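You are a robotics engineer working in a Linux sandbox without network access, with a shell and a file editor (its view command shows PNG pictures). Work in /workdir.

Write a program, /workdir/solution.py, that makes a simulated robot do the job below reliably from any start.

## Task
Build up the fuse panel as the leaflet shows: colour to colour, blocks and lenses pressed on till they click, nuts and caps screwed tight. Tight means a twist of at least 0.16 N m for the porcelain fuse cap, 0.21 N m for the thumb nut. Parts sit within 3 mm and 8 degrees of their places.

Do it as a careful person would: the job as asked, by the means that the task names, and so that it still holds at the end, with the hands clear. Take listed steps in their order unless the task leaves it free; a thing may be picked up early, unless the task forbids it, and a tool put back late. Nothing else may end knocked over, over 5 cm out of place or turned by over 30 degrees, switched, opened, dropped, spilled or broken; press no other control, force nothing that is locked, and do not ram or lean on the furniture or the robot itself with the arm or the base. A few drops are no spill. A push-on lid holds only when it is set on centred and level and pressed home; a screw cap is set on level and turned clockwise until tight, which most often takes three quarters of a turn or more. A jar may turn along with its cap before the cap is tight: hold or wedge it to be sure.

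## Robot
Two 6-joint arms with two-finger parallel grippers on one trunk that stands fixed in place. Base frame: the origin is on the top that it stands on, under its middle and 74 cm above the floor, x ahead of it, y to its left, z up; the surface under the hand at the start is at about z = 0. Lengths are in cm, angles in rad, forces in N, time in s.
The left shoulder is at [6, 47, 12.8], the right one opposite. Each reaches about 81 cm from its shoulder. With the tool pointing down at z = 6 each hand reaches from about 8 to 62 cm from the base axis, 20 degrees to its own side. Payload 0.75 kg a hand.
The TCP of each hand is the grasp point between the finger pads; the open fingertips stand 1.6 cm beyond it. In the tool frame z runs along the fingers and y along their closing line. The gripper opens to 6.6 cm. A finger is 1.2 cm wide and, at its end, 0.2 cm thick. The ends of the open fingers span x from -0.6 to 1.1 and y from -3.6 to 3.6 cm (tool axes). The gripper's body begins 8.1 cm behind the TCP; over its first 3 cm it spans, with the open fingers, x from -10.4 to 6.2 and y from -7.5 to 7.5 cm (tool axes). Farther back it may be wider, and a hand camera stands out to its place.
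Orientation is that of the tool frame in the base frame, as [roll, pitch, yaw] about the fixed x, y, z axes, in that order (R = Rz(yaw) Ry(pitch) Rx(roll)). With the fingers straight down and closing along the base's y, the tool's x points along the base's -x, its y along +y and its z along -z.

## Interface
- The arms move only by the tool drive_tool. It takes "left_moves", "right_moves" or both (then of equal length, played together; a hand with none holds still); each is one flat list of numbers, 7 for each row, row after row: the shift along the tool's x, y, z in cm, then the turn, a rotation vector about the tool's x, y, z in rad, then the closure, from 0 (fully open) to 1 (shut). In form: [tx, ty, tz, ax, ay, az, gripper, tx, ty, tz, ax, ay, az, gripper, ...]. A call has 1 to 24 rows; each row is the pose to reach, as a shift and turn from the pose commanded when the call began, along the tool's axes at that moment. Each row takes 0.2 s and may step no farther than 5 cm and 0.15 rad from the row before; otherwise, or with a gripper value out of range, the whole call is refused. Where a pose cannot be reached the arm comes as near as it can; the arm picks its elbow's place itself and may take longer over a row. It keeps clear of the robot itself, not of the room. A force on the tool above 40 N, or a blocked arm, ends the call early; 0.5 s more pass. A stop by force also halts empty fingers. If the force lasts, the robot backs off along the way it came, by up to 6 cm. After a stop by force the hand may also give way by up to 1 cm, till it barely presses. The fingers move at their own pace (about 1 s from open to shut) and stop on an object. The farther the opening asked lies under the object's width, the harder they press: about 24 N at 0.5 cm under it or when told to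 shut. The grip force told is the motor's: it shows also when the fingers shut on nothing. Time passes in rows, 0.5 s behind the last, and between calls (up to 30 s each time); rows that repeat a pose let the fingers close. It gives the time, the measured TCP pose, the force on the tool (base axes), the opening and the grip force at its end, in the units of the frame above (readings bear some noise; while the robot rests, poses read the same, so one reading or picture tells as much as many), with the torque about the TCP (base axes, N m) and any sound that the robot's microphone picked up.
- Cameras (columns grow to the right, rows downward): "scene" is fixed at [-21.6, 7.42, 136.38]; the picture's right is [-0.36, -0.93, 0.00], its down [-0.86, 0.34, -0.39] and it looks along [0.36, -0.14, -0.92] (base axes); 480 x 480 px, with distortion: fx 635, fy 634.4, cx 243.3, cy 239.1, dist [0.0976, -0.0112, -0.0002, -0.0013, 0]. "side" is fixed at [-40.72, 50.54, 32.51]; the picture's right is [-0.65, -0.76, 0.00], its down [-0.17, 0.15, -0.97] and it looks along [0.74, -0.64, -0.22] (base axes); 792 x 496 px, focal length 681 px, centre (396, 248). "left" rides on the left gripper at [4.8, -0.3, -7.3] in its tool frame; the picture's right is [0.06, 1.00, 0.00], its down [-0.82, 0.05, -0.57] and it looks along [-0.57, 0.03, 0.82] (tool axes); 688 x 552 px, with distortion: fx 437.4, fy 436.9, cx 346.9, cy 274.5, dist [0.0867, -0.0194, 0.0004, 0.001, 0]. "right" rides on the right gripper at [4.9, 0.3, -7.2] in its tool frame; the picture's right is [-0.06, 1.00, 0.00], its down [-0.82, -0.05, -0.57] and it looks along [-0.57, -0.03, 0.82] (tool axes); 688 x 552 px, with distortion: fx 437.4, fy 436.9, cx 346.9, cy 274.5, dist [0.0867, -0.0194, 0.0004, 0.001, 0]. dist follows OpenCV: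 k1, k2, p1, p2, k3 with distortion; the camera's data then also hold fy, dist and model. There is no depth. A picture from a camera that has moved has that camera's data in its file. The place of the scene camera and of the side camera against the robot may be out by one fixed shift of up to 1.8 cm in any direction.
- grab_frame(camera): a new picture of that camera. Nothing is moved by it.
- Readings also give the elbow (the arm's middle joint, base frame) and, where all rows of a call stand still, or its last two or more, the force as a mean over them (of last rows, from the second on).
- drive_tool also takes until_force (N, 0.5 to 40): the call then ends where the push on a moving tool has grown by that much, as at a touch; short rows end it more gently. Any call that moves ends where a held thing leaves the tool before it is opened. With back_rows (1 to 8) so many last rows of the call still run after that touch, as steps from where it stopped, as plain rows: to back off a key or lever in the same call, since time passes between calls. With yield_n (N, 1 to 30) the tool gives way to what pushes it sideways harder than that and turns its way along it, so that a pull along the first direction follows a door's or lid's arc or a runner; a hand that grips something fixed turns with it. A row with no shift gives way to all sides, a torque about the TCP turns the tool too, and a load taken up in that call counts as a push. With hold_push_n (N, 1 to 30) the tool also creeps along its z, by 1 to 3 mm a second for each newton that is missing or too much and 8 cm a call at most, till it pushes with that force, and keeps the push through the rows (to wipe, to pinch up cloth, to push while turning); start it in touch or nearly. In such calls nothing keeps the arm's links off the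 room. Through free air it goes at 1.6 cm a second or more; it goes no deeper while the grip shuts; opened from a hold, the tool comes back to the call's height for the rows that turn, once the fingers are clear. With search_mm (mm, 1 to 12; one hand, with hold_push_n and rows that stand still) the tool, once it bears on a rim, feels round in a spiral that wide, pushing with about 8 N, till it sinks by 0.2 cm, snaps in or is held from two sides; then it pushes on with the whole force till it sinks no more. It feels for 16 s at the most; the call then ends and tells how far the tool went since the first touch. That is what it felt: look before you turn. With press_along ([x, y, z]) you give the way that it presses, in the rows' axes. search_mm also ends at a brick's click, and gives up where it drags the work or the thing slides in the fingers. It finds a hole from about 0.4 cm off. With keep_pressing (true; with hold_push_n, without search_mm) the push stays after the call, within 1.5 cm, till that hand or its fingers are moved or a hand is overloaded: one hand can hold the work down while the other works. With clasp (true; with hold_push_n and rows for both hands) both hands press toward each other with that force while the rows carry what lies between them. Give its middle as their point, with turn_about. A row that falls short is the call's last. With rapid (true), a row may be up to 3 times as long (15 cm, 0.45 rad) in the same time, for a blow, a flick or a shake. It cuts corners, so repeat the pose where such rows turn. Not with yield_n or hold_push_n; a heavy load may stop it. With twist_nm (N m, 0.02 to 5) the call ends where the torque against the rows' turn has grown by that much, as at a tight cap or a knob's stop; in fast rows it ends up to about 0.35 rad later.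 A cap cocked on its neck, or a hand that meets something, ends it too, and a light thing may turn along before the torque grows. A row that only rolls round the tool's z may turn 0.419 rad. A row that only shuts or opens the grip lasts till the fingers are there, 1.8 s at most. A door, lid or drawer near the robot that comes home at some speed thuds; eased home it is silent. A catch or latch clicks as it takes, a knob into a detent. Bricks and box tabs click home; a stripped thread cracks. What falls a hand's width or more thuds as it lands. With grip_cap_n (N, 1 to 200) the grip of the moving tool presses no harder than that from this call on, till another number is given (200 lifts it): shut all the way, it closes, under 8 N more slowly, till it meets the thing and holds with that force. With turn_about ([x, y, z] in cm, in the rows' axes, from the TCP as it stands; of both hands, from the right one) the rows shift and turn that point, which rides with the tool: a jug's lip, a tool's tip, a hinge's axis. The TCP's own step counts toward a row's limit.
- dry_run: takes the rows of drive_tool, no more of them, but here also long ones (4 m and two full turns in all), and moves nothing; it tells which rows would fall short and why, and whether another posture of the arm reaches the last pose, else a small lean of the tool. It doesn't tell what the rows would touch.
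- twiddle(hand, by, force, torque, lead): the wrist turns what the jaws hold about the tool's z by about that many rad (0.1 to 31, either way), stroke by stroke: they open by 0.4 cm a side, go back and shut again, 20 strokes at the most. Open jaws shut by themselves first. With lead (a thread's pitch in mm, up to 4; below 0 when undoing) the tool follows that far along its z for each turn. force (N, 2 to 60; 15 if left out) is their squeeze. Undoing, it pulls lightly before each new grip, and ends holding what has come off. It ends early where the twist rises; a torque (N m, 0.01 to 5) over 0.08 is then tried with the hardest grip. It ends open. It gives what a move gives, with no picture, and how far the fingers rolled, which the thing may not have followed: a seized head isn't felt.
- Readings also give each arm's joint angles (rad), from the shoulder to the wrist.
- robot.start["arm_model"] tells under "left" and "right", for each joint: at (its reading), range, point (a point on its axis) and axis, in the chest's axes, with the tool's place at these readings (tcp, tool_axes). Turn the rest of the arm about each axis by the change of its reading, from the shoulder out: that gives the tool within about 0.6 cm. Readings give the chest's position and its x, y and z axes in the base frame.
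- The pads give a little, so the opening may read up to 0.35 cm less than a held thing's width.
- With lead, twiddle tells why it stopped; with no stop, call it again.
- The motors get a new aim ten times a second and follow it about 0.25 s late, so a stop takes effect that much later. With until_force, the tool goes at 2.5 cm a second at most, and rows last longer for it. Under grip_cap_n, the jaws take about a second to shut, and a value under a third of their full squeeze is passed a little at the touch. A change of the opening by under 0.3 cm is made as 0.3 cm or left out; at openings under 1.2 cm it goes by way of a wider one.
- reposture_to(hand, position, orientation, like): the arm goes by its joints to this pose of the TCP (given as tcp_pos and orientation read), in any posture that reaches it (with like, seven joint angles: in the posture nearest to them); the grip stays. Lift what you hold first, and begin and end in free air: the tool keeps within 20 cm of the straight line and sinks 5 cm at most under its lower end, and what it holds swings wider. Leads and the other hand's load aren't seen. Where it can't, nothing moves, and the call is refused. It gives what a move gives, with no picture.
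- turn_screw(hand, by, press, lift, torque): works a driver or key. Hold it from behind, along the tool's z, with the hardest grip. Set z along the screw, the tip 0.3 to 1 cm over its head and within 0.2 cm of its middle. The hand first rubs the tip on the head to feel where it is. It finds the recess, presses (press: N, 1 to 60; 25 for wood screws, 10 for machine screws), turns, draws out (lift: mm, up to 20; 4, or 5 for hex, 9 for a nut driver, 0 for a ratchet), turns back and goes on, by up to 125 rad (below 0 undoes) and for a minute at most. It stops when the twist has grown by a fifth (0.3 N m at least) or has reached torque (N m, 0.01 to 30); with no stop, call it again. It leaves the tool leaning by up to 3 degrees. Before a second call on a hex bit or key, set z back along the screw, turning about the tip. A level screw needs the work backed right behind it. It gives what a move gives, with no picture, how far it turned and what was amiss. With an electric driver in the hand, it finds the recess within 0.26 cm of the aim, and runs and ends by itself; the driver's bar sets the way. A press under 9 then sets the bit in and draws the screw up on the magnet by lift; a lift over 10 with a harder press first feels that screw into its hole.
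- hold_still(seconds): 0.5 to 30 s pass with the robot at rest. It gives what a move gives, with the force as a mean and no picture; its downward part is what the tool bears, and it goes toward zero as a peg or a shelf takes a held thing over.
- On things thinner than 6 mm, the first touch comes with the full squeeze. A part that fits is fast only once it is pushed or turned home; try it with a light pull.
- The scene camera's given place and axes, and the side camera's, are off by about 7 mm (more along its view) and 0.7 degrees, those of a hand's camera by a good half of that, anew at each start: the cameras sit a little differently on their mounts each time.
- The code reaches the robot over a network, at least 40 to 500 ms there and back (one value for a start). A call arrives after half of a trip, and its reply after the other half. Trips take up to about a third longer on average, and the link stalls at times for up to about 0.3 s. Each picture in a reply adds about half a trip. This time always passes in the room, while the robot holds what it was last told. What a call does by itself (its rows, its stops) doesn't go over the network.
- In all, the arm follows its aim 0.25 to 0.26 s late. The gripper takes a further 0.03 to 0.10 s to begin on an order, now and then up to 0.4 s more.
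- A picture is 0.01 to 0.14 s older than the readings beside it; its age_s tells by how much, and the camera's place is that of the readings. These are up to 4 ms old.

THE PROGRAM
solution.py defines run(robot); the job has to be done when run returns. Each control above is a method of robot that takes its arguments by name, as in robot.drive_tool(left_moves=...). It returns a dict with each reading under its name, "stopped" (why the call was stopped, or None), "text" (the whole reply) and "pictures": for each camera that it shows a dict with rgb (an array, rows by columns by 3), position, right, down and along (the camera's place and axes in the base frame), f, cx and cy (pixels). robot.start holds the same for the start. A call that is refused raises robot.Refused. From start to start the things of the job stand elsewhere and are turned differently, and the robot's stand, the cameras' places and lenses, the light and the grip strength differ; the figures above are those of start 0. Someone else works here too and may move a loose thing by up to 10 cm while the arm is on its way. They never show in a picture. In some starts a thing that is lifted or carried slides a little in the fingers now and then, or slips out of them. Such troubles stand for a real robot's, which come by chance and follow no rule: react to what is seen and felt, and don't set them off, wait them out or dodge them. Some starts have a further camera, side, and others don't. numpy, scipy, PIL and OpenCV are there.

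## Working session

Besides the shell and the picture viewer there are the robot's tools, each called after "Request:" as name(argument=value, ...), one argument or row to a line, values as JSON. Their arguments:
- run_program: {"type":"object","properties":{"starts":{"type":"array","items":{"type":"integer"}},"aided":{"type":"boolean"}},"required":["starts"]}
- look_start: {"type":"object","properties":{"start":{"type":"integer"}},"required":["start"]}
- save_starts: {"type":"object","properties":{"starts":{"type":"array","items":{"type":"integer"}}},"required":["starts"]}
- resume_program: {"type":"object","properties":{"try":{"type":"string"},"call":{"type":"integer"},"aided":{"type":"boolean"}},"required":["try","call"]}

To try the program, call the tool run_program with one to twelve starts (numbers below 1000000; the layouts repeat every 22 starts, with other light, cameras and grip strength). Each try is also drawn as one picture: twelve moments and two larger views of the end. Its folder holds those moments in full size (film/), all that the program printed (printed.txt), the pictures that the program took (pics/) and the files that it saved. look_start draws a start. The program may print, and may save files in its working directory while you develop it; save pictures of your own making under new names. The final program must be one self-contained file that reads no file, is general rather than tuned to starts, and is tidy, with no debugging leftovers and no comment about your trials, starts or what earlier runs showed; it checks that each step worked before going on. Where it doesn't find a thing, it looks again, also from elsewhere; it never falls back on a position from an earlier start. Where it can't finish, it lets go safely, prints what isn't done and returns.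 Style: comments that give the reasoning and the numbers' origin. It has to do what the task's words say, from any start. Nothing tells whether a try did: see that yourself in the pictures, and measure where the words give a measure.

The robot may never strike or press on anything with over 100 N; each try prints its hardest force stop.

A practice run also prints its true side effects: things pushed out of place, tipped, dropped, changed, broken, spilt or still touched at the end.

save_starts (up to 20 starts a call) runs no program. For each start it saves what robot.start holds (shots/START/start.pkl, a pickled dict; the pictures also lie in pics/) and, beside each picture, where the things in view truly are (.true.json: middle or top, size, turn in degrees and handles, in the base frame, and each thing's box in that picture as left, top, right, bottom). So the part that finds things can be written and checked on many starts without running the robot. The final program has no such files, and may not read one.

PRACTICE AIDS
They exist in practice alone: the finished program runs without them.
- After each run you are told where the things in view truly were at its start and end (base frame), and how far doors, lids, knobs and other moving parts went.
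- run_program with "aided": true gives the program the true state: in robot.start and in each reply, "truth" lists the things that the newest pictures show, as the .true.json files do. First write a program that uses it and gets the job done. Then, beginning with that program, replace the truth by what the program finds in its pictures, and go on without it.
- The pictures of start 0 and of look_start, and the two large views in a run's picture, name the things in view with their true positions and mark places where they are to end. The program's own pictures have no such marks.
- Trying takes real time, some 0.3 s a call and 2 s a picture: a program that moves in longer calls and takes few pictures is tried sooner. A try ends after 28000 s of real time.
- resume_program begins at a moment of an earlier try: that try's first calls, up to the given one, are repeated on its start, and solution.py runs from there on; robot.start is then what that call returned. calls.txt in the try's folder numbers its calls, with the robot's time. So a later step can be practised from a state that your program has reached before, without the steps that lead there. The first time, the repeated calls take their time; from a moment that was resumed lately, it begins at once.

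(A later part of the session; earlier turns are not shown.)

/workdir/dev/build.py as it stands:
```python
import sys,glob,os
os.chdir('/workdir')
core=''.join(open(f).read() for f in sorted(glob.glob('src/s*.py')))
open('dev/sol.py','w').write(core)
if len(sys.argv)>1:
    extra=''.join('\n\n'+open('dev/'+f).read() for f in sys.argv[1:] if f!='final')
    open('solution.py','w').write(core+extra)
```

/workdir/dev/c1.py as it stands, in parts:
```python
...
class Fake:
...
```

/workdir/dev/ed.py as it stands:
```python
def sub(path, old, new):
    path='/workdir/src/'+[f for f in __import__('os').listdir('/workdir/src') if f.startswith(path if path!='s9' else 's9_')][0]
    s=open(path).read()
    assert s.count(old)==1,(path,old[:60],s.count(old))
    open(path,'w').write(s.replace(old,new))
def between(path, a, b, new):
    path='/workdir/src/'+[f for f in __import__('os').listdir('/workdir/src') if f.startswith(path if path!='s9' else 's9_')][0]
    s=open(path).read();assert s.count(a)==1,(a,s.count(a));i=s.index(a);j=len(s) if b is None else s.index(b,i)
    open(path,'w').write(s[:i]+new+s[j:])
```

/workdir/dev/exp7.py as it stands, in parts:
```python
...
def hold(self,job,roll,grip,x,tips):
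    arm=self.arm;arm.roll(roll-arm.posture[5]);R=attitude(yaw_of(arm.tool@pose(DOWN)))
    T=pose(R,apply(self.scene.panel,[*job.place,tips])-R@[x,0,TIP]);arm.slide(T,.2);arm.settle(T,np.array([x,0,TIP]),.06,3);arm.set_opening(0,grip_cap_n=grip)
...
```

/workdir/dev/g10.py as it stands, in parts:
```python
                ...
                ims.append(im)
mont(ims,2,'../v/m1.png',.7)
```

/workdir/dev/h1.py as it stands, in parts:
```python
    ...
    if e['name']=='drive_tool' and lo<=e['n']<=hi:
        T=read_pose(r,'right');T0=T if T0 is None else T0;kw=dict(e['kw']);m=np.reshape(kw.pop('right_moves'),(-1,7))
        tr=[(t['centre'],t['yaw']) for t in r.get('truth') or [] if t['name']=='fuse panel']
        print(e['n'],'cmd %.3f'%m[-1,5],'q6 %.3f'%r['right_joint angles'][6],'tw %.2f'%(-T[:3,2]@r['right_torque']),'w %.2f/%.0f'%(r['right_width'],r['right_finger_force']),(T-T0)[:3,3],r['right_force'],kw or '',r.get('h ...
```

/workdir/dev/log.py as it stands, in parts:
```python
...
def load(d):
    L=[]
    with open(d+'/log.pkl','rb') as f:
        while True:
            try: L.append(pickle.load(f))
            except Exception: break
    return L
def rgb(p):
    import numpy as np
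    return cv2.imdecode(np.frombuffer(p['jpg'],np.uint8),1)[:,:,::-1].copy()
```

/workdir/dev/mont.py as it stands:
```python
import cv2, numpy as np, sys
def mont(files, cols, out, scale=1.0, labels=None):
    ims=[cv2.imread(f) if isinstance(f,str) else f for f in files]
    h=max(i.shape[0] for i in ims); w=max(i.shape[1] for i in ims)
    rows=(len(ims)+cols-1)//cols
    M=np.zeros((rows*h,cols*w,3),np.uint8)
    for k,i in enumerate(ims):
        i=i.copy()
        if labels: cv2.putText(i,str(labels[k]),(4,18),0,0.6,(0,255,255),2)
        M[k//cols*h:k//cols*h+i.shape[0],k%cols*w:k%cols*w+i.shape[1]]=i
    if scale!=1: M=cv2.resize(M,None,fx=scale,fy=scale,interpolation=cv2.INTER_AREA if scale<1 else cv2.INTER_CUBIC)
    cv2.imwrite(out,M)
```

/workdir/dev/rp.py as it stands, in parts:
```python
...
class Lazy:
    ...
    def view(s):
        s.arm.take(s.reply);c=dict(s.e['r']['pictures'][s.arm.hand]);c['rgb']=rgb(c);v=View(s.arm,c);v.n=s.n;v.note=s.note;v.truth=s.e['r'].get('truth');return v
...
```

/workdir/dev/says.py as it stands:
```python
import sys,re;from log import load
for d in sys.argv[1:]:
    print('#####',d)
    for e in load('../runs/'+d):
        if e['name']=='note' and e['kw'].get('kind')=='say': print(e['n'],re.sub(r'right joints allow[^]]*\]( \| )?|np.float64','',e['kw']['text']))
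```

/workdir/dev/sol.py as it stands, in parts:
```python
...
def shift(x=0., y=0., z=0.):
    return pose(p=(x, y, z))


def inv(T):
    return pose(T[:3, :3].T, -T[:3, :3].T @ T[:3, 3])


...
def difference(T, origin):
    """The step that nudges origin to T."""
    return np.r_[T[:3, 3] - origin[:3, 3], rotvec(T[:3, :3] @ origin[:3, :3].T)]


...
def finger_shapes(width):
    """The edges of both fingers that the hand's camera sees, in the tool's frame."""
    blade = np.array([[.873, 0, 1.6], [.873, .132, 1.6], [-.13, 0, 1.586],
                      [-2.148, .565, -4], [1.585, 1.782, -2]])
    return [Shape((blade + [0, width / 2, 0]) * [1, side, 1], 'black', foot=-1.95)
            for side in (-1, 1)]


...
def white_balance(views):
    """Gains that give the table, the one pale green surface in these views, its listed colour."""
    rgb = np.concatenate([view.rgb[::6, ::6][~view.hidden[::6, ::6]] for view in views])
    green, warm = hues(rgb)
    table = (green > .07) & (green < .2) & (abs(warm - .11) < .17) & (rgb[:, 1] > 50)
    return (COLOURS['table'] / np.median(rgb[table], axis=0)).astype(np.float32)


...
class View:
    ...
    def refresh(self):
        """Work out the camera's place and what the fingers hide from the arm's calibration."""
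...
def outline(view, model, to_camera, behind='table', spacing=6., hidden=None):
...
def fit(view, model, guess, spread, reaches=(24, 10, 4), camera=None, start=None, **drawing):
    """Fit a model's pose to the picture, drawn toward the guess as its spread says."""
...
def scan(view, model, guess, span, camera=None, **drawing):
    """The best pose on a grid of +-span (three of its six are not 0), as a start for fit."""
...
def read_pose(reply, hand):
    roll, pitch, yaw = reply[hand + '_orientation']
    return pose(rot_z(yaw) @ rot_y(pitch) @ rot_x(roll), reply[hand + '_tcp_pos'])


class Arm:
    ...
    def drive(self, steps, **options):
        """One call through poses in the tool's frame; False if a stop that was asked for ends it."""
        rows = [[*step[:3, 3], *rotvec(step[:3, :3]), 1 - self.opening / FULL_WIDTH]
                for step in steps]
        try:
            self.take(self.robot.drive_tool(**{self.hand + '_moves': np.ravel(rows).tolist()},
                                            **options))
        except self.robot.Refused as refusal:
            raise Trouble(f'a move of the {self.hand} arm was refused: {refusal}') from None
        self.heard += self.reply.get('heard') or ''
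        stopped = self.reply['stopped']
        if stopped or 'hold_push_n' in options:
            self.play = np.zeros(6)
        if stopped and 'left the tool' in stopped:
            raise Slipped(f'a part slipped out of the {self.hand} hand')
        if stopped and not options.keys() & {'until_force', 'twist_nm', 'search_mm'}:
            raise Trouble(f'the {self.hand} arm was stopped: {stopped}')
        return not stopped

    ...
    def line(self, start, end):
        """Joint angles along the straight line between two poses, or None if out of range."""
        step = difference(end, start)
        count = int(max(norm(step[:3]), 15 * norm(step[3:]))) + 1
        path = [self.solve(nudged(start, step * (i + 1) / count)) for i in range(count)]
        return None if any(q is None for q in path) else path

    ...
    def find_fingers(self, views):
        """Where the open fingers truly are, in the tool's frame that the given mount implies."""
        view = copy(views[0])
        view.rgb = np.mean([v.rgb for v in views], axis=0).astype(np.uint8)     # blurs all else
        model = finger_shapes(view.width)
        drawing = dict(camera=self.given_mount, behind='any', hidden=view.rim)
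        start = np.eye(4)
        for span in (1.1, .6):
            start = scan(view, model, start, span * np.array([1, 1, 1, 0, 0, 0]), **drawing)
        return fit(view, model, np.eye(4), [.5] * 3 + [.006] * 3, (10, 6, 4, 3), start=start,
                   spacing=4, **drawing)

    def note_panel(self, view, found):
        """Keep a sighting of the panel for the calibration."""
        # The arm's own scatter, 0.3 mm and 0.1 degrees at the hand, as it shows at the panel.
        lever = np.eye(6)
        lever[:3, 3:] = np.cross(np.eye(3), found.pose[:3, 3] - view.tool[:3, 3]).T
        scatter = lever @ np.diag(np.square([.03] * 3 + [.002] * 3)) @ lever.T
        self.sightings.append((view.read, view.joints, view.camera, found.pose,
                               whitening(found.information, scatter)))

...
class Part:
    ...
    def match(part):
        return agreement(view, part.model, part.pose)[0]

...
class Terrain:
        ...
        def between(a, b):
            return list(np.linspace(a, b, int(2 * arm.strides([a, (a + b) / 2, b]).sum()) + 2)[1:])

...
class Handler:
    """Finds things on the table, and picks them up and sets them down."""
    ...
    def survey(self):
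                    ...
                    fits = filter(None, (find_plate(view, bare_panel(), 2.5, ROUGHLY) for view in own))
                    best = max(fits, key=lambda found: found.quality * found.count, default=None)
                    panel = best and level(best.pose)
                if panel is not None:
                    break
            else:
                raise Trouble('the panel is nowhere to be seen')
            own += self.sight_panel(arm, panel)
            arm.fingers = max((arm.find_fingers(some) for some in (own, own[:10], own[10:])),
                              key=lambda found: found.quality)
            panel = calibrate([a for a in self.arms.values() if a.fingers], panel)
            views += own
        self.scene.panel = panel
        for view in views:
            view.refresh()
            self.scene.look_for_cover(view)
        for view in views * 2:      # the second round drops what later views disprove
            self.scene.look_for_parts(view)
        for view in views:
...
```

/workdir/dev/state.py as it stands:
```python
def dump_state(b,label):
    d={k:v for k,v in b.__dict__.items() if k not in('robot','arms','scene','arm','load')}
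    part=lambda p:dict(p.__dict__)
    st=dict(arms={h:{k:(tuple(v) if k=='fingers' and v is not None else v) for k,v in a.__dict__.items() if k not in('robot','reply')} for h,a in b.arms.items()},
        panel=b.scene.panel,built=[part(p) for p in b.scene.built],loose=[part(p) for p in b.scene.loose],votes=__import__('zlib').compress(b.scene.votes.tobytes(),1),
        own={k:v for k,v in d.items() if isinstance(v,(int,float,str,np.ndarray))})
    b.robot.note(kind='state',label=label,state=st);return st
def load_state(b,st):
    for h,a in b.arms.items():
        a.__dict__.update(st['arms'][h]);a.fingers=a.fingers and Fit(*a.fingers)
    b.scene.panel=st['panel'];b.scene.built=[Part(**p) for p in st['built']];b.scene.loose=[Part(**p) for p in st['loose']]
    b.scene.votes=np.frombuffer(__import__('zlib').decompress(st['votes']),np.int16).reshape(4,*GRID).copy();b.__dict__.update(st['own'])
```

```bash
cd /workdir/dev; cat > k3.py <<'EOF'
from sol import *
from log import load
import matplotlib; matplotlib.use('Agg')
EOF
python3 -c "import matplotlib" 2>&1; cat > k3.py <<'EOF'
from sol import *
from log import load
import sys
W,H=420,260;ims=[]
for s in range(12):
    L=[e for e in load(f'../runs/012_start{s}') if e['name']=='drive_tool']
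    im=np.full((H,W,3),255,np.uint8)
    P=lambda q,t:(int(W/2+q*W/6.4),int(H/2-t*H/.9))
    for t in(-.3,-.2,-.1,0,.1,.2,.3): cv2.line(im,P(-3.2,t),P(3.2,t),(200,200,200) if t else (0,0,0),1)
    for a,b in zip(L,L[1:]):
        k=b['kw']
        if 'right_moves' not in k or b['r']['stopped']: continue
        rows=np.reshape(k['right_moves'],(-1,7));r=b['r']
        tw=-read_pose(r,'right')[:3,2]@r['right_torque'];q=r['right_joint angles'][6];dq=q-a['r']['right_joint angles'][6]
        if len(rows)==20 and abs(dq)>.3:
            col=(0,0,255) if 'hold_push_n' in k else (255,0,0) if dq>0 else (0,160,0)
            cv2.circle(im,P(q,tw),2,col,-1)
        elif len(rows)==2 and abs(rows[0,5]-.025)<1e-3: cv2.circle(im,P(q,tw),1,(0,140,255),-1)
    cv2.putText(im,str(s),(5,20),0,.7,(0,0,0),2);ims.append(im)
cv2.imwrite('../v/m1.png',np.vstack([np.hstack(ims[i:i+3]) for i in range(0,12,3)]))
EOF
python3 k3.py
```

```text
Traceback (most recent call last):
  File "<string>", line 1, in <module>
    import matplotlib
ModuleNotFoundError: No module named 'matplotlib'
```

View /workdir/v/m1.png

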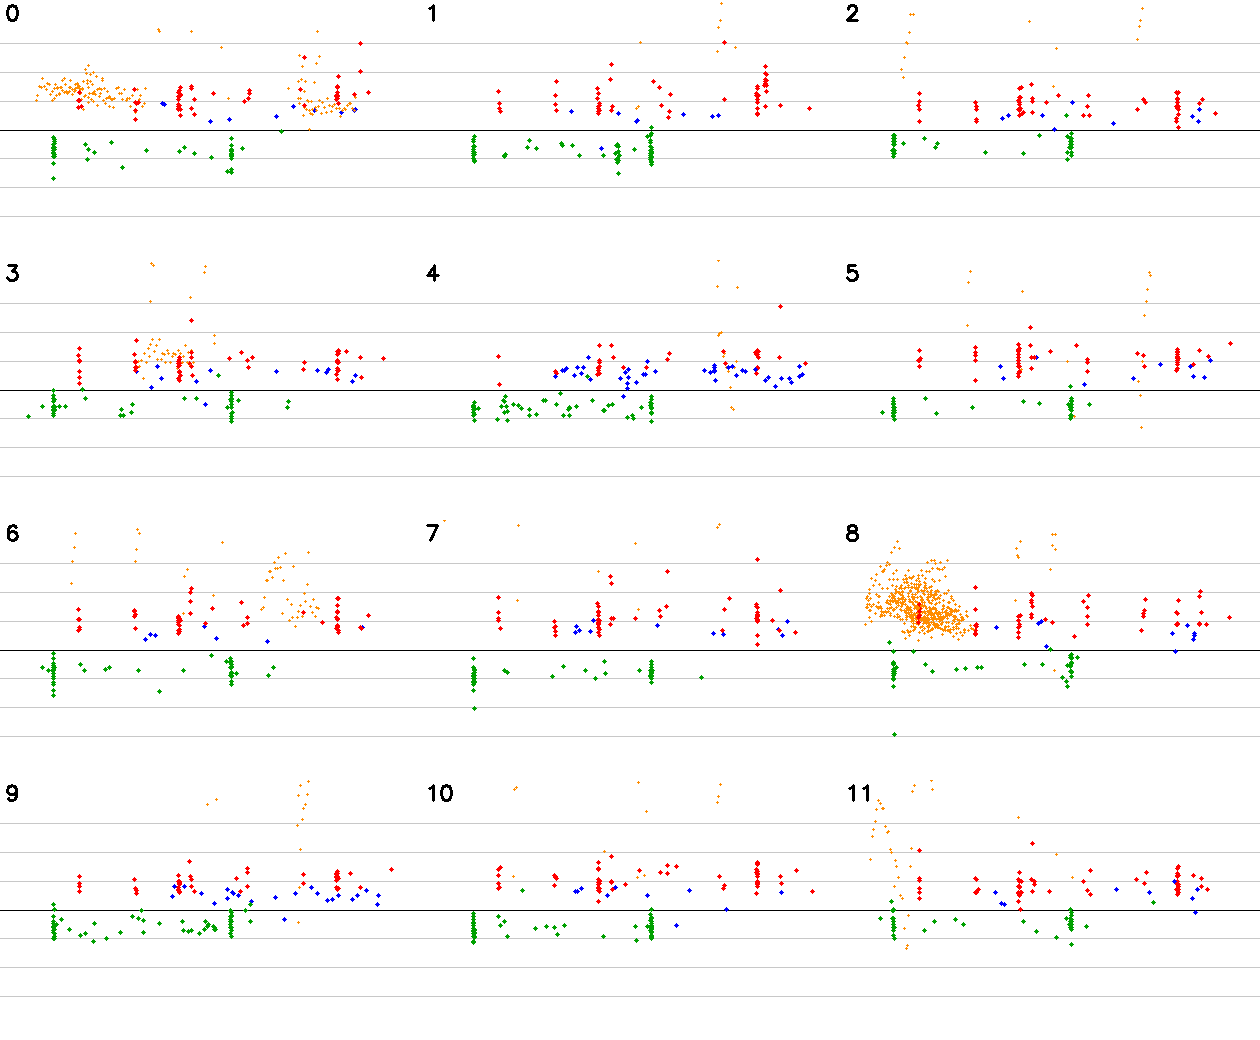

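```bash
cd /workdir/dev; cat > k4.py <<'EOF'
from rp import *
import re,sys
for d in sys.argv[1:]:
    L=load('../runs/'+d);rows=[];hold=[];ring=[]
    for e in L:
        if e['name']=='note' and e['kw'].get('kind')=='say':
            t=e['kw']['text']
            if t.startswith('survey'): sv=t[:62].replace('np.float64','')
            if '@@ job' in t: job=t.split("'")[1]
            m=re.match(r' refit \[(.*?)\] \[(.*?)\]',t)
            if m and prev.startswith(' inspect right'): rows.append(np.array(m[2].split(),float))
            m=re.match(r'   hold.*q6 (\S+).* w (\S+)/',t)
            if m and job=='nut': hold.append(float(m[2]))
            m=re.match(r"\s+press 1.50.*part \[(.*?)\]",t)
            if m and job=='ring': ring.append(m[1].split()[2])
            prev=t
    st=[e['kw']['state'] for e in L if e['name']=='note' and e['kw'].get('kind')=='state'][0]['arms']['right']
    print(d,sv,'refit',np.median(rows,0),'ring',ring,'narrow %.2f'%np.mean(np.array(hold)<2.62),'fing',difference(st['fingers'][0],np.eye(4))*[1,1,1,57,57,57],'mount',st['mount'][:3,3])
EOF
python3 k4.py $(cd ../runs; ls -d 012_*|sort -V)
```

```text
012_start0 survey [(12, (0.88)), (12, (0.87))] [ 29.2 refit [-0.09 -0.03 -0.11] ring ['3.08', '3.13', '3.1'] narrow 0.05 fing [ 0.45  0.01  0.72  0.22  0.28 -0.26] mount [ 4.54  0.33 -7.67]
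012_start1 survey [(12, (0.87)), (12, (0.87))] [ 14.9 refit [ 0.21 -0.74 -0.38] ring ['3.07', '3.07', '2.91'] narrow 0.00 fing [-0.2  -0.16  0.24 -0.26  0.24 -0.08] mount [ 4.87  0.35 -7.5 ]
012_start2 survey [(12, (0.88)), (12, (0.86))] [ 22.7 refit [-0.15  0.31 -0.27] ring ['3.02', '3.', '3.12'] narrow 0.00 fing [-0.14 -0.02  0.04  0.18  0.17 -0.11] mount [ 4.99  0.27 -7.3 ]
012_start3 survey [(12, (0.88)), (12, (0.87))] [ 16.0 refit [-0.46  0.94 -0.4 ] ring ['3.', '3.01', '3.07'] narrow 0.00 fing [-0.58  0.52 -0.19 -0.19  0.26  0.  ] mount [ 5.4  -0.13 -7.07]
012_start4 survey [(12, (0.88)), (12, (0.87))] [ 15.2 refit [-0.17  0.18 -0.39] ring ['2.97', '3.12', '3.04'] narrow 0.00 fing [ 0.11  0.3  -0.18  0.05  0.09 -0.1 ] mount [ 4.7   0.07 -7.14]
012_start5 survey [(12, (0.88)), (12, (0.87))] [ 26.8 refit [-0.36  0.46 -0.21] ring ['3.04', '2.99', '2.87'] narrow 0.00 fing [ 0.01  0.21 -0.23 -0.29  0.36 -0.35] mount [ 4.89  0.15 -7.05]
012_start6 survey [(12, (0.88)), (12, (0.87))] [ 23.1 refit [-0.03 -0.08 -0.19] ring ['3.05', '3.03', '3.03'] narrow 0.00 fing [-0.39  0.31  0.12 -0.21  0.2   0.07] mount [ 5.02  0.02 -7.4 ]
012_start7 survey [(12, (0.87)), (12, (0.87))] [ 23.3 refit [ 0.08 -0.04 -0.24] ring ['3.05', '3.02', '3.06'] narrow 0.00 fing [ 0.52 -0.17 -0.34  0.03  0.63 -0.3 ] mount [ 4.18  0.46 -6.89]
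012_start8 survey [(12, (0.75)), (12, (0.87))] [ 27.8 refit [-0.33  0.27 -0.47] ring ['3.31', '3.1', '3.11'] narrow 0.38 fing [ 0.97 -0.08 -0.48  0.14  0.6   0.85] mount [ 4.2   0.59 -7.14]
012_start9 survey [(12, (0.87)), (12, (0.88))] [ 19.8 refit [-0.09 -0.2  -0.04] ring ['3.06', '3.12', '2.83'] narrow 0.00 fing [ 0.16  0.17  0.34 -0.15 -0.01  0.05] mount [ 4.69  0.1  -7.65]
012_start10 survey [(12, (0.88)), (12, (0.87))] [ 28.0 refit [-0.02  0.25 -0.22] ring ['3.24', '3.08', '3.04'] narrow 0.00 fing [ 0.15 -0.43 -0.13 -0.24  0.26 -0.25] mount [ 4.69  0.6  -7.13]
012_start11 survey [(12, (0.87)), (12, (0.86))] [ 26.9 refit [ 0.05  0.39 -0.34] ring ['3.04', '3.08', '3.02'] narrow 0.00 fing [-0.02  0.15 -0.02  0.02 -0.18 -0.36] mount [ 4.67  0.19 -7.28]
```

```bash
cd /workdir/dev; cat > k5.py <<'EOF'
from rp import *
from mont import mont
import sys
def own_views(d,hand):
    L=load('../runs/'+d);b=Handler(Fake(L));a=b.arms[hand];reply=L[0]['r'];V=[]
    for e in L[1:]:
        if e['name']=='note' and e['kw'].get('kind')=='say': break
        if 'left_width' in e['r']: reply=e['r']
        if e['name']=='grab_frame' and e['kw']['camera']==hand: V.append(Lazy(a,e,reply,{}).view())
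    a.gain=white_balance(V[:10])
    for v in V: v.refresh()
    return a,V
if __name__=='__main__':
    a,V=own_views(sys.argv[1],'right');ims=[]
    for some in (V,V[:10],V[10:]):
        f=a.find_fingers(some);print(f.quality,f.count,difference(f.pose,np.eye(4))*[1,1,1,57,57,57])
    f=a.find_fingers(V)
    v=copy(V[0]);v.rgb=np.mean([x.rgb for x in V],0).astype(np.uint8)
    im=v.rgb[:,:,::-1].copy();im=cv2.resize(im,None,fx=2,fy=2)
    for T,col in((np.eye(4),(0,255,0)),(f.pose,(255,0,255))):
        l=outline(v,finger_shapes(v.width),inv(a.given_mount)@T,behind='any',hidden=v.rim,spacing=4)
        for p in l.uv: cv2.circle(im,tuple(np.round(p*2+.5).astype(int)),1,col,-1)
    cv2.imwrite('../v/m1.png',im[250:])
EOF
python3 k5.py 012_start8
```

```text
0.7428513144706473 199 [ 0.97 -0.08 -0.48  0.09  0.59  0.84]
0.7424123239845161 199 [ 0.97 -0.08 -0.48  0.11  0.59  0.84]
0.7397496135083057 199 [ 0.97 -0.08 -0.47  0.09  0.58  0.84]
```

View /workdir/v/m1.png

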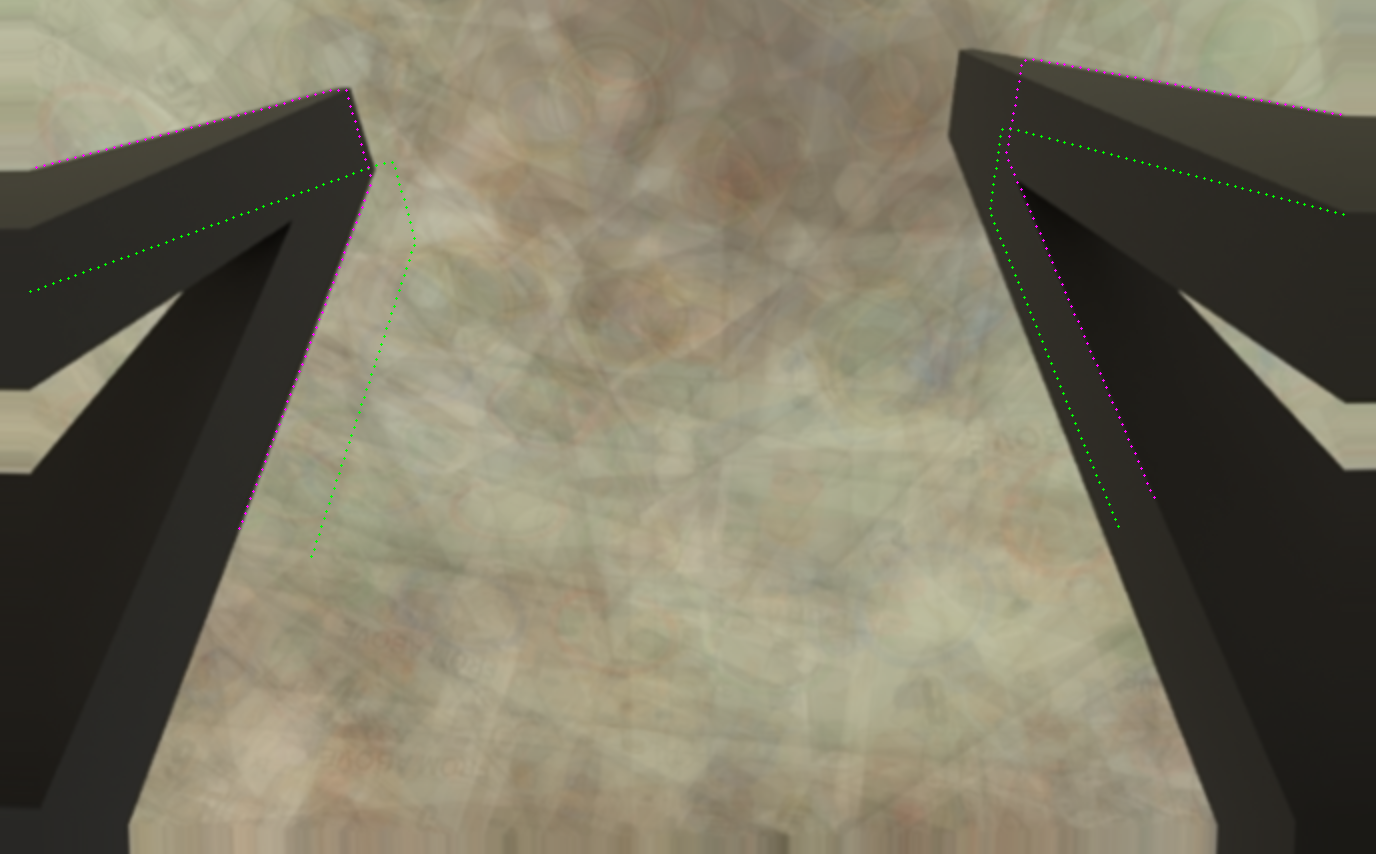

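```bash
cd /workdir/dev; cat > /tmp/e1.py <<'EOF'
from ed import *
between('s4','''        start = np.eye(4)
        for span''','''    def note_panel''','''        fits = []
        for corner in product((-.6, 0, .6), repeat=3):      # edges within a finger can mislead a fit
            start = scan(view, model, shift(*corner), np.array([.6, .6, .6, 0, 0, 0]), **drawing)
            fits.append(fit(view, model, np.eye(4), [.5] * 3 + [.006] * 3, (16, 10, 6, 4, 3),
                            start=start, spacing=4, **drawing))
        return max(fits, key=lambda found: found.quality)

''')
sub('s8','''            arm.fingers = max((arm.find_fingers(some) for some in (own, own[:10], own[10:])),
                              key=lambda found: found.quality)
''','''            arm.fingers = arm.find_fingers(own)
''')
EOF
PYTHONPATH=. python3 /tmp/e1.py; python3 build.py; cat > k6.py <<'EOF'
from k5 import *
import sol,time
_f=sol.fit;Q=[]
def f2(*a,**k): r=_f(*a,**k);Q.append(r.quality);return r
sol.fit=f2
for d in sys.argv[1:]:
    for h in('right','left'):
        a,V=own_views(d,h);Q.clear();t=time.time();f=a.find_fingers(V);print(d,h,'%.2f'%f.quality,f.count,difference(f.pose,np.eye(4))*[1,1,1,57,57,57],'good %d/27'%(np.array(Q)>f.quality-.02).sum(),'%.1f s'%(time.time()-t))
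EOF
python3 k6.py $(cd ../runs; ls -d 012_*|sort -V)
```

```text
012_start0 right 0.87 192 [ 0.45  0.01  0.72  0.23  0.28 -0.25] good 12/27 0.5 s
012_start0 left 0.87 198 [-0.15 -0.02 -0.17  0.67  0.18 -0.43] good 19/27 0.5 s
012_start1 right 0.87 195 [-0.2  -0.16  0.24 -0.25  0.24 -0.07] good 19/27 0.7 s
012_start1 left 0.86 197 [ 0.62 -0.12 -0.42  0.08  0.46  0.23] good 16/27 0.5 s
012_start2 right 0.88 198 [-0.14 -0.02  0.04  0.18  0.17 -0.11] good 22/27 0.6 s
012_start2 left 0.86 197 [ 0.06 -0.04 -0.31  0.13 -0.13  0.29] good 26/27 0.5 s
012_start3 right 0.88 196 [-0.58  0.52 -0.2  -0.18  0.26  0.01] good 12/27 0.5 s
012_start3 left 0.87 195 [-0.08 -0.15  0.13 -0.15  0.43  0.07] good 23/27 0.5 s
012_start4 right 0.88 196 [ 0.11  0.3  -0.17  0.04  0.08 -0.1 ] good 16/27 0.5 s
012_start4 left 0.87 193 [ 0.01  0.13  0.29 -0.1   0.5   0.36] good 21/27 0.6 s
012_start5 right 0.88 199 [ 0.01  0.21 -0.23 -0.29  0.36 -0.35] good 18/27 0.7 s
012_start5 left 0.87 195 [ 0.24 -0.32 -0.    0.09  0.01  0.38] good 12/27 0.7 s
012_start6 right 0.88 193 [-0.39  0.31  0.12 -0.21  0.2   0.07] good 12/27 0.5 s
012_start6 left 0.87 192 [0.29 0.   0.66 0.06 0.2  0.78] good 12/27 0.5 s
012_start7 right 0.87 199 [ 0.52 -0.17 -0.34  0.03  0.63 -0.29] good 13/27 0.5 s
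012_start7 left 0.87 184 [-0.29  0.32  0.68  0.22  0.26  0.03] good 8/27 0.5 s
012_start8 right 0.86 193 [ 0.7  -0.43  0.48 -0.09  0.6  -0.22] good 7/27 0.6 s
012_start8 left 0.87 197 [ 0.36 -0.25 -0.25  0.29  0.1  -0.06] good 11/27 0.5 s
012_start9 right 0.87 192 [ 0.16  0.17  0.34 -0.14 -0.01  0.05] good 16/27 0.6 s
012_start9 left 0.87 199 [-0.3  -0.3  -0.17  0.25  0.27  0.23] good 12/27 0.6 s
012_start10 right 0.87 198 [ 0.15 -0.43 -0.13 -0.24  0.26 -0.25] good 16/27 0.5 s
012_start10 left 0.87 203 [ 0.17  0.31 -0.88  0.02 -0.05  0.35] good 11/27 0.6 s
012_start11 right 0.87 197 [-0.02  0.15 -0.02  0.03 -0.18 -0.36] good 20/27 0.5 s
012_start11 left 0.86 188 [-0.4  -0.14  0.56  0.39 -0.17  0.1 ] good 12/27 0.5 s
```

```bash
cd /workdir/dev; python3 says.py 012_start0 | sed -n '/^2[3-9][0-9] @@ job/,/^27[0-9]  empty/p' | cut -c1-200 | head -32;  python3 says.py 012_start0 | sed -n '/^48[0-9] @@ job/,/^728 @@/p' | cut -c1-200 | sed 's/STOP [0-9]* torque grew by the amount asked/STOP/'
```

```text
291 @@ job ('ring', 'blue') call 291 t 553.3
291  choose blue ring cost 0.0 right tilt 0 None
293  inspect right blue ring [17.58 -9.23  1.  ] 0.88 -> (array([ 0.17,  0.17, -0.01]), '0.96 up 1.0')
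294    slide 0.50 {'until_force': 14} tips [ -5.14 -11.56   2.45] tilt 0.1 q6 -0.099 F [0.2, -1.0, 0.6] tw -0.039 w 4.27/0 
295    slide 0.25 {'until_force': 14} tips [ -5.34 -11.54   0.95] tilt 0.3 q6 -0.099 F [0.3, 1.5, 1.3] tw -0.007 w 4.27/0 
295    settle 0.12 2.00  tips [ -5.34 -11.54   0.95] tilt 0.3 q6 -0.099 F [0.3, 1.5, 1.3] tw -0.007 w 4.27/0 
296    set_opening 0.00  tips [ -5.36 -11.52   0.94] tilt 0.4 q6 -0.099 F [1.5, 1.7, 3.0] tw -0.004 w 2.34/24 
297    slide  part [ -4.42 -11.83   3.11] tilt 1.1 q6 -0.103 F [0.7, 1.8, -2.2] tw -0.026 w 2.34/24 
298  refit [ 0.42 -0.01  2.63] [-0.56  0.72 -0.54] 0.52 w 2.34
299 @@ install ('ring', 'blue') call 299 t 565.9
301  refit [ 0.42 -0.02  2.78] [-0.02  1.49 -0.17] 0.63 w 2.31
301  aim [ 0.49  1.04 -0.29 -0.12 -0.25 -0.02] 0.85 378
302    slide 0.30 {'until_force': 12} part [6.47 3.03 4.53] tilt 0.5 q6 -0.281 F [-0.8, 0.0, -1.2] tw 0.022 w 2.31/24 
302    settle 0.05  part [6.47 3.03 4.53] tilt 0.5 q6 -0.281 F [-0.8, 0.0, -1.2] tw 0.022 w 2.31/24 
303    slide 0.20 {'until_force': 8} part [6.43 3.08 3.09] tilt 0.0 q6 -0.279 F [-1.5, 0.4, 1.0] tw 0.030 w 2.31/24 STOP 6 force
304    press 1.50 1.00  part [6.43 3.08 3.1 ] tilt 0.0 q6 -0.279 F [-2.4, -1.7, 5.9] tw -0.035 w 2.31/24 
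305    set_opening 3.88  tips [5.94 3.42 4.23] tilt 0.5 q6 -0.279 F [0.0, -1.1, 1.2] tw 0.024 w 3.92/0 
306    slide 0.30  tips [6.11 3.28 8.25] tilt 1.1 q6 -0.279 F [0.2, 0.5, -0.6] tw -0.007 w 3.92/0 
306  fasten ring False -> True
309  seated ring [0.01 0.05 0.04] tilt 0.7 q 0.63 True truth ([(array([-0.1 ,  0.05]), 0, [3.1, 4.9])], [28.4, -14.6], -94.0)
310 @@ job ('cartridge', 'green') call 310 t 583.9
310  choose green cartridge cost 5.9 left tilt 20 [15.  -2.5  3.2]
313  choose green cartridge cost 5.9 left tilt 20 [15.  -2.5  3.2]
315  choose green cartridge cost 5.9 left tilt 20 [15.  -2.5  3.2]
317  inspect left green cartridge [50.89 10.64  3.2 ] 0.88 -> (array([-0.27,  0.17, -0.04]), '0.86 up 1.0')
323  refit [1.41 0.02 3.89] [-1.6   2.14  0.05] 0.60 w 1.96
325  refit [1.39 0.03 3.89] [-0.17  0.   -0.41] 0.58 w 1.96
330  inspect left green cartridge [15.01 -2.69  3.2 ] 0.88 -> (array([-0.07, -0.01, -0.03]), '0.86 up 1.0')
330  choose green cartridge cost 0.0 right tilt 0 None
333  inspect right green cartridge [14.95 -2.7   3.17] 0.86 -> (array([ 0.11, -0.03,  0.06]), '0.90 up 1.0')
338  refit [0.4  0.02 4.64] [-0.64  0.2  -0.27] 0.64 w 1.96
339 @@ install ('cartridge', 'green') call 339 t 638.8
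484 @@ job ('nut', 'brass') call 484 t 887.2
484  choose brass nut cost 0.1 right tilt 0 None
486  inspect right brass nut [ 17.83 -34.91   0.85] 0.97 -> (array([-0.04,  0.05, -0.01]), '0.97 up 1.0')
491  refit [ 0.44 -0.    2.09] [-0.41  0.08  0.72] 0.71 w 2.69
492 @@ install ('nut', 'brass') call 492 t 899.3
495  refit [ 0.45 -0.01  2.09] [ 0.05 -0.04  0.07] 0.69 w 2.69
495  aim [ 0.19  0.07 -0.17 -0.05 -0.02 -0.19] 0.86 90
496    slide 0.30 {'until_force': 12} part [-10.69  -4.22   6.28] tilt 0.4 q6 -2.562 F [-1.1, -2.1, -0.5] tw -0.050 w 2.69/24 
501    settle 0.05  part [-10.79  -4.12   6.26] tilt 0.2 q6 -2.564 F [0.2, 0.9, 0.4] tw -0.074 w 2.69/24 
502    slide 0.20 {'until_force': 8} part [-10.8   -4.21   5.19] tilt 0.1 q6 -2.564 F [-0.9, -0.4, 0.8] tw -0.001 w 2.69/24 STOP 5 force
505    stroke part [-10.83  -4.21   5.04] tilt 0.2 q6 2.820 F [-1.3, -3.6, 5.3] tw 0.027 w 2.69/24  [(array([-0.03, -0.07]), 0, [5.0, 6.5])]
514    hold tips [-10.59  -4.42   4.65] tilt 0.3 q6 -2.827 F [-0.4, -0.1, -0.9] tw -0.070 w 2.66/24 
516    stroke tips [-10.77  -4.05   4.53] tilt 0.1 q6 1.199 F [0.3, 1.1, 0.2] tw -0.266 w 2.55/24 STOP [(array([-0.03, -0.07]), 0, [5.0, 6.5])]
517    tighten False 0.15 tips [-10.77  -4.05   4.53] tilt 0.1 q6 1.196 F [0.4, 0.0, 0.1] tw 0.145 w 2.55/24 
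524    hold tips [-10.54  -4.43   4.55] tilt 0.5 q6 -2.820 F [-0.3, -1.6, -0.2] tw -0.010 w 2.55/24 
525    stroke tips [-10.75  -4.5    4.53] tilt 0.3 q6 -2.059 F [0.0, 0.8, 1.7] tw -0.241 w 2.55/24 STOP [(array([-0.03, -0.07]), 0, [5.0, 6.5])]
526    tighten False 0.16 tips [-10.75  -4.51   4.53] tilt 0.3 q6 -2.054 F [0.2, -0.4, 0.1] tw 0.158 w 2.55/24 
533    hold tips [-10.59  -4.38   4.68] tilt 0.3 q6 -2.831 F [0.6, 0.7, 1.4] tw -0.038 w 2.69/24 
536    stroke tips [-10.53  -4.22   4.55] tilt 0.8 q6 2.815 F [1.6, 1.4, 7.1] tw 0.096 w 2.69/24  [(array([-0.03, -0.07]), 0, [4.8, 6.3])]
545    hold tips [-10.58  -4.39   4.66] tilt 0.2 q6 -2.831 F [0.8, 1.1, 0.2] tw -0.038 w 2.69/24 
548    stroke tips [-10.54  -4.22   4.5 ] tilt 0.2 q6 2.813 F [0.6, -2.2, 4.7] tw 0.123 w 2.69/24  [(array([-0.03, -0.07]), 0, [4.7, 6.2])]
557    hold tips [-10.71  -4.27   4.82] tilt 0.4 q6 -2.829 F [-2.3, -4.1, -0.8] tw -0.034 w 2.76/24 
560    stroke tips [-10.73  -4.22   4.62] tilt 0.5 q6 2.813 F [-1.4, -0.7, 7.3] tw 0.027 w 2.69/24  [(array([-0.03, -0.07]), 0, [4.6, 6.1])]
569    hold tips [-10.44  -4.55   4.54] tilt 0.5 q6 -2.829 F [-1.7, -2.1, -0.3] tw -0.059 w 2.80/24 
570    stroke tips [-10.63  -4.59   4.53] tilt 0.6 q6 -2.403 F [0.5, -0.1, 2.0] tw -0.149 w 2.69/24 STOP [(array([-0.03, -0.07]), 0, [4.6, 6.1])]
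606    tighten False 0.10 0.11 0.16 0.15 0.13 0.15 0.14 0.13 0.16 0.13 0.13 0.15 0.12 0.14 0.14 0.15 0.15 0.13 0.14 0.12 0.12 0.16 0.15 0.17 0.13 0.13 0.12 0.09 0.12 0.13 0.18 0.10 0.09 0.13 0.08 0.11
613    hold tips [-10.45  -4.54   4.55] tilt 0.4 q6 -2.838 F [0.4, -0.6, 0.5] tw 0.041 w 2.87/24 
614    stroke tips [-10.87  -4.64   4.55] tilt 0.5 q6 -1.859 F [0.2, 0.6, 2.9] tw -0.135 w 2.87/24 STOP [(array([-0.03, -0.07]), 0, [4.6, 6.1])]
650    tighten False 0.11 0.13 0.11 0.10 0.13 0.18 0.14 0.14 0.14 0.17 0.15 0.11 0.11 0.12 0.10 0.10 0.11 0.14 0.15 0.13 0.13 0.11 0.14 0.10 0.11 0.11 0.08 0.12 0.14 0.06 0.14 0.10 0.12 0.08 0.09 0.14
656    hold tips [-10.55  -4.45   4.63] tilt 0.3 q6 -2.841 F [-0.4, 0.2, 1.0] tw -0.004 w 2.73/24 
663    stroke tips [-10.51  -4.26   4.5 ] tilt 0.6 q6 2.813 F [-0.8, -3.3, 6.8] tw 0.155 w 2.69/24  [(array([-0.03, -0.07]), 0, [4.5, 6.0])]
672    hold tips [-10.55  -4.45   4.52] tilt 0.2 q6 -2.827 F [1.1, 2.4, 1.8] tw -0.068 w 2.69/24 
673    stroke tips [-10.59  -4.5    4.52] tilt 0.5 q6 -2.656 F [0.0, -1.2, 1.6] tw -0.164 w 2.69/24 STOP [(array([-0.03, -0.07]), 0, [4.5, 6.0])]
709    tighten False 0.10 0.12 0.15 0.15 0.18 0.15 0.14 0.16 0.16 0.12 0.13 0.14 0.12 0.14 0.12 0.15 0.17 0.18 0.13 0.13 0.15 0.17 0.14 0.13 0.14 0.16 0.15 0.14 0.15 0.17 0.21 0.17 0.22 0.19 0.16 0.20
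716    hold tips [-10.49  -4.49   4.59] tilt 0.3 q6 -2.838 F [-0.8, -1.9, 0.5] tw -0.007 w 2.87/24 
719    stroke tips [-10.93  -4.26   4.52] tilt 0.2 q6 -0.785 F [1.0, 1.3, 0.4] tw -0.178 w 2.69/24 STOP [(array([-0.03, -0.07]), 0, [4.4, 5.9])]
721    tighten True 0.35 0.34 tips [-10.93  -4.26   4.52] tilt 0.2 q6 -0.766 F [0.3, -1.3, 0.6] tw 0.341 w 2.69/24 
723  fasten nut False -> True
727  seated nut [-0.06  0.06 -0.01] tilt 0.5 q 0.74 True truth ([(array([-0.03, -0.07]), 0, [4.4, 5.9])], [28.4, -14.6], -94.0)
728 @@ job ('nut', 'brass') call 728 t 1350.6
```

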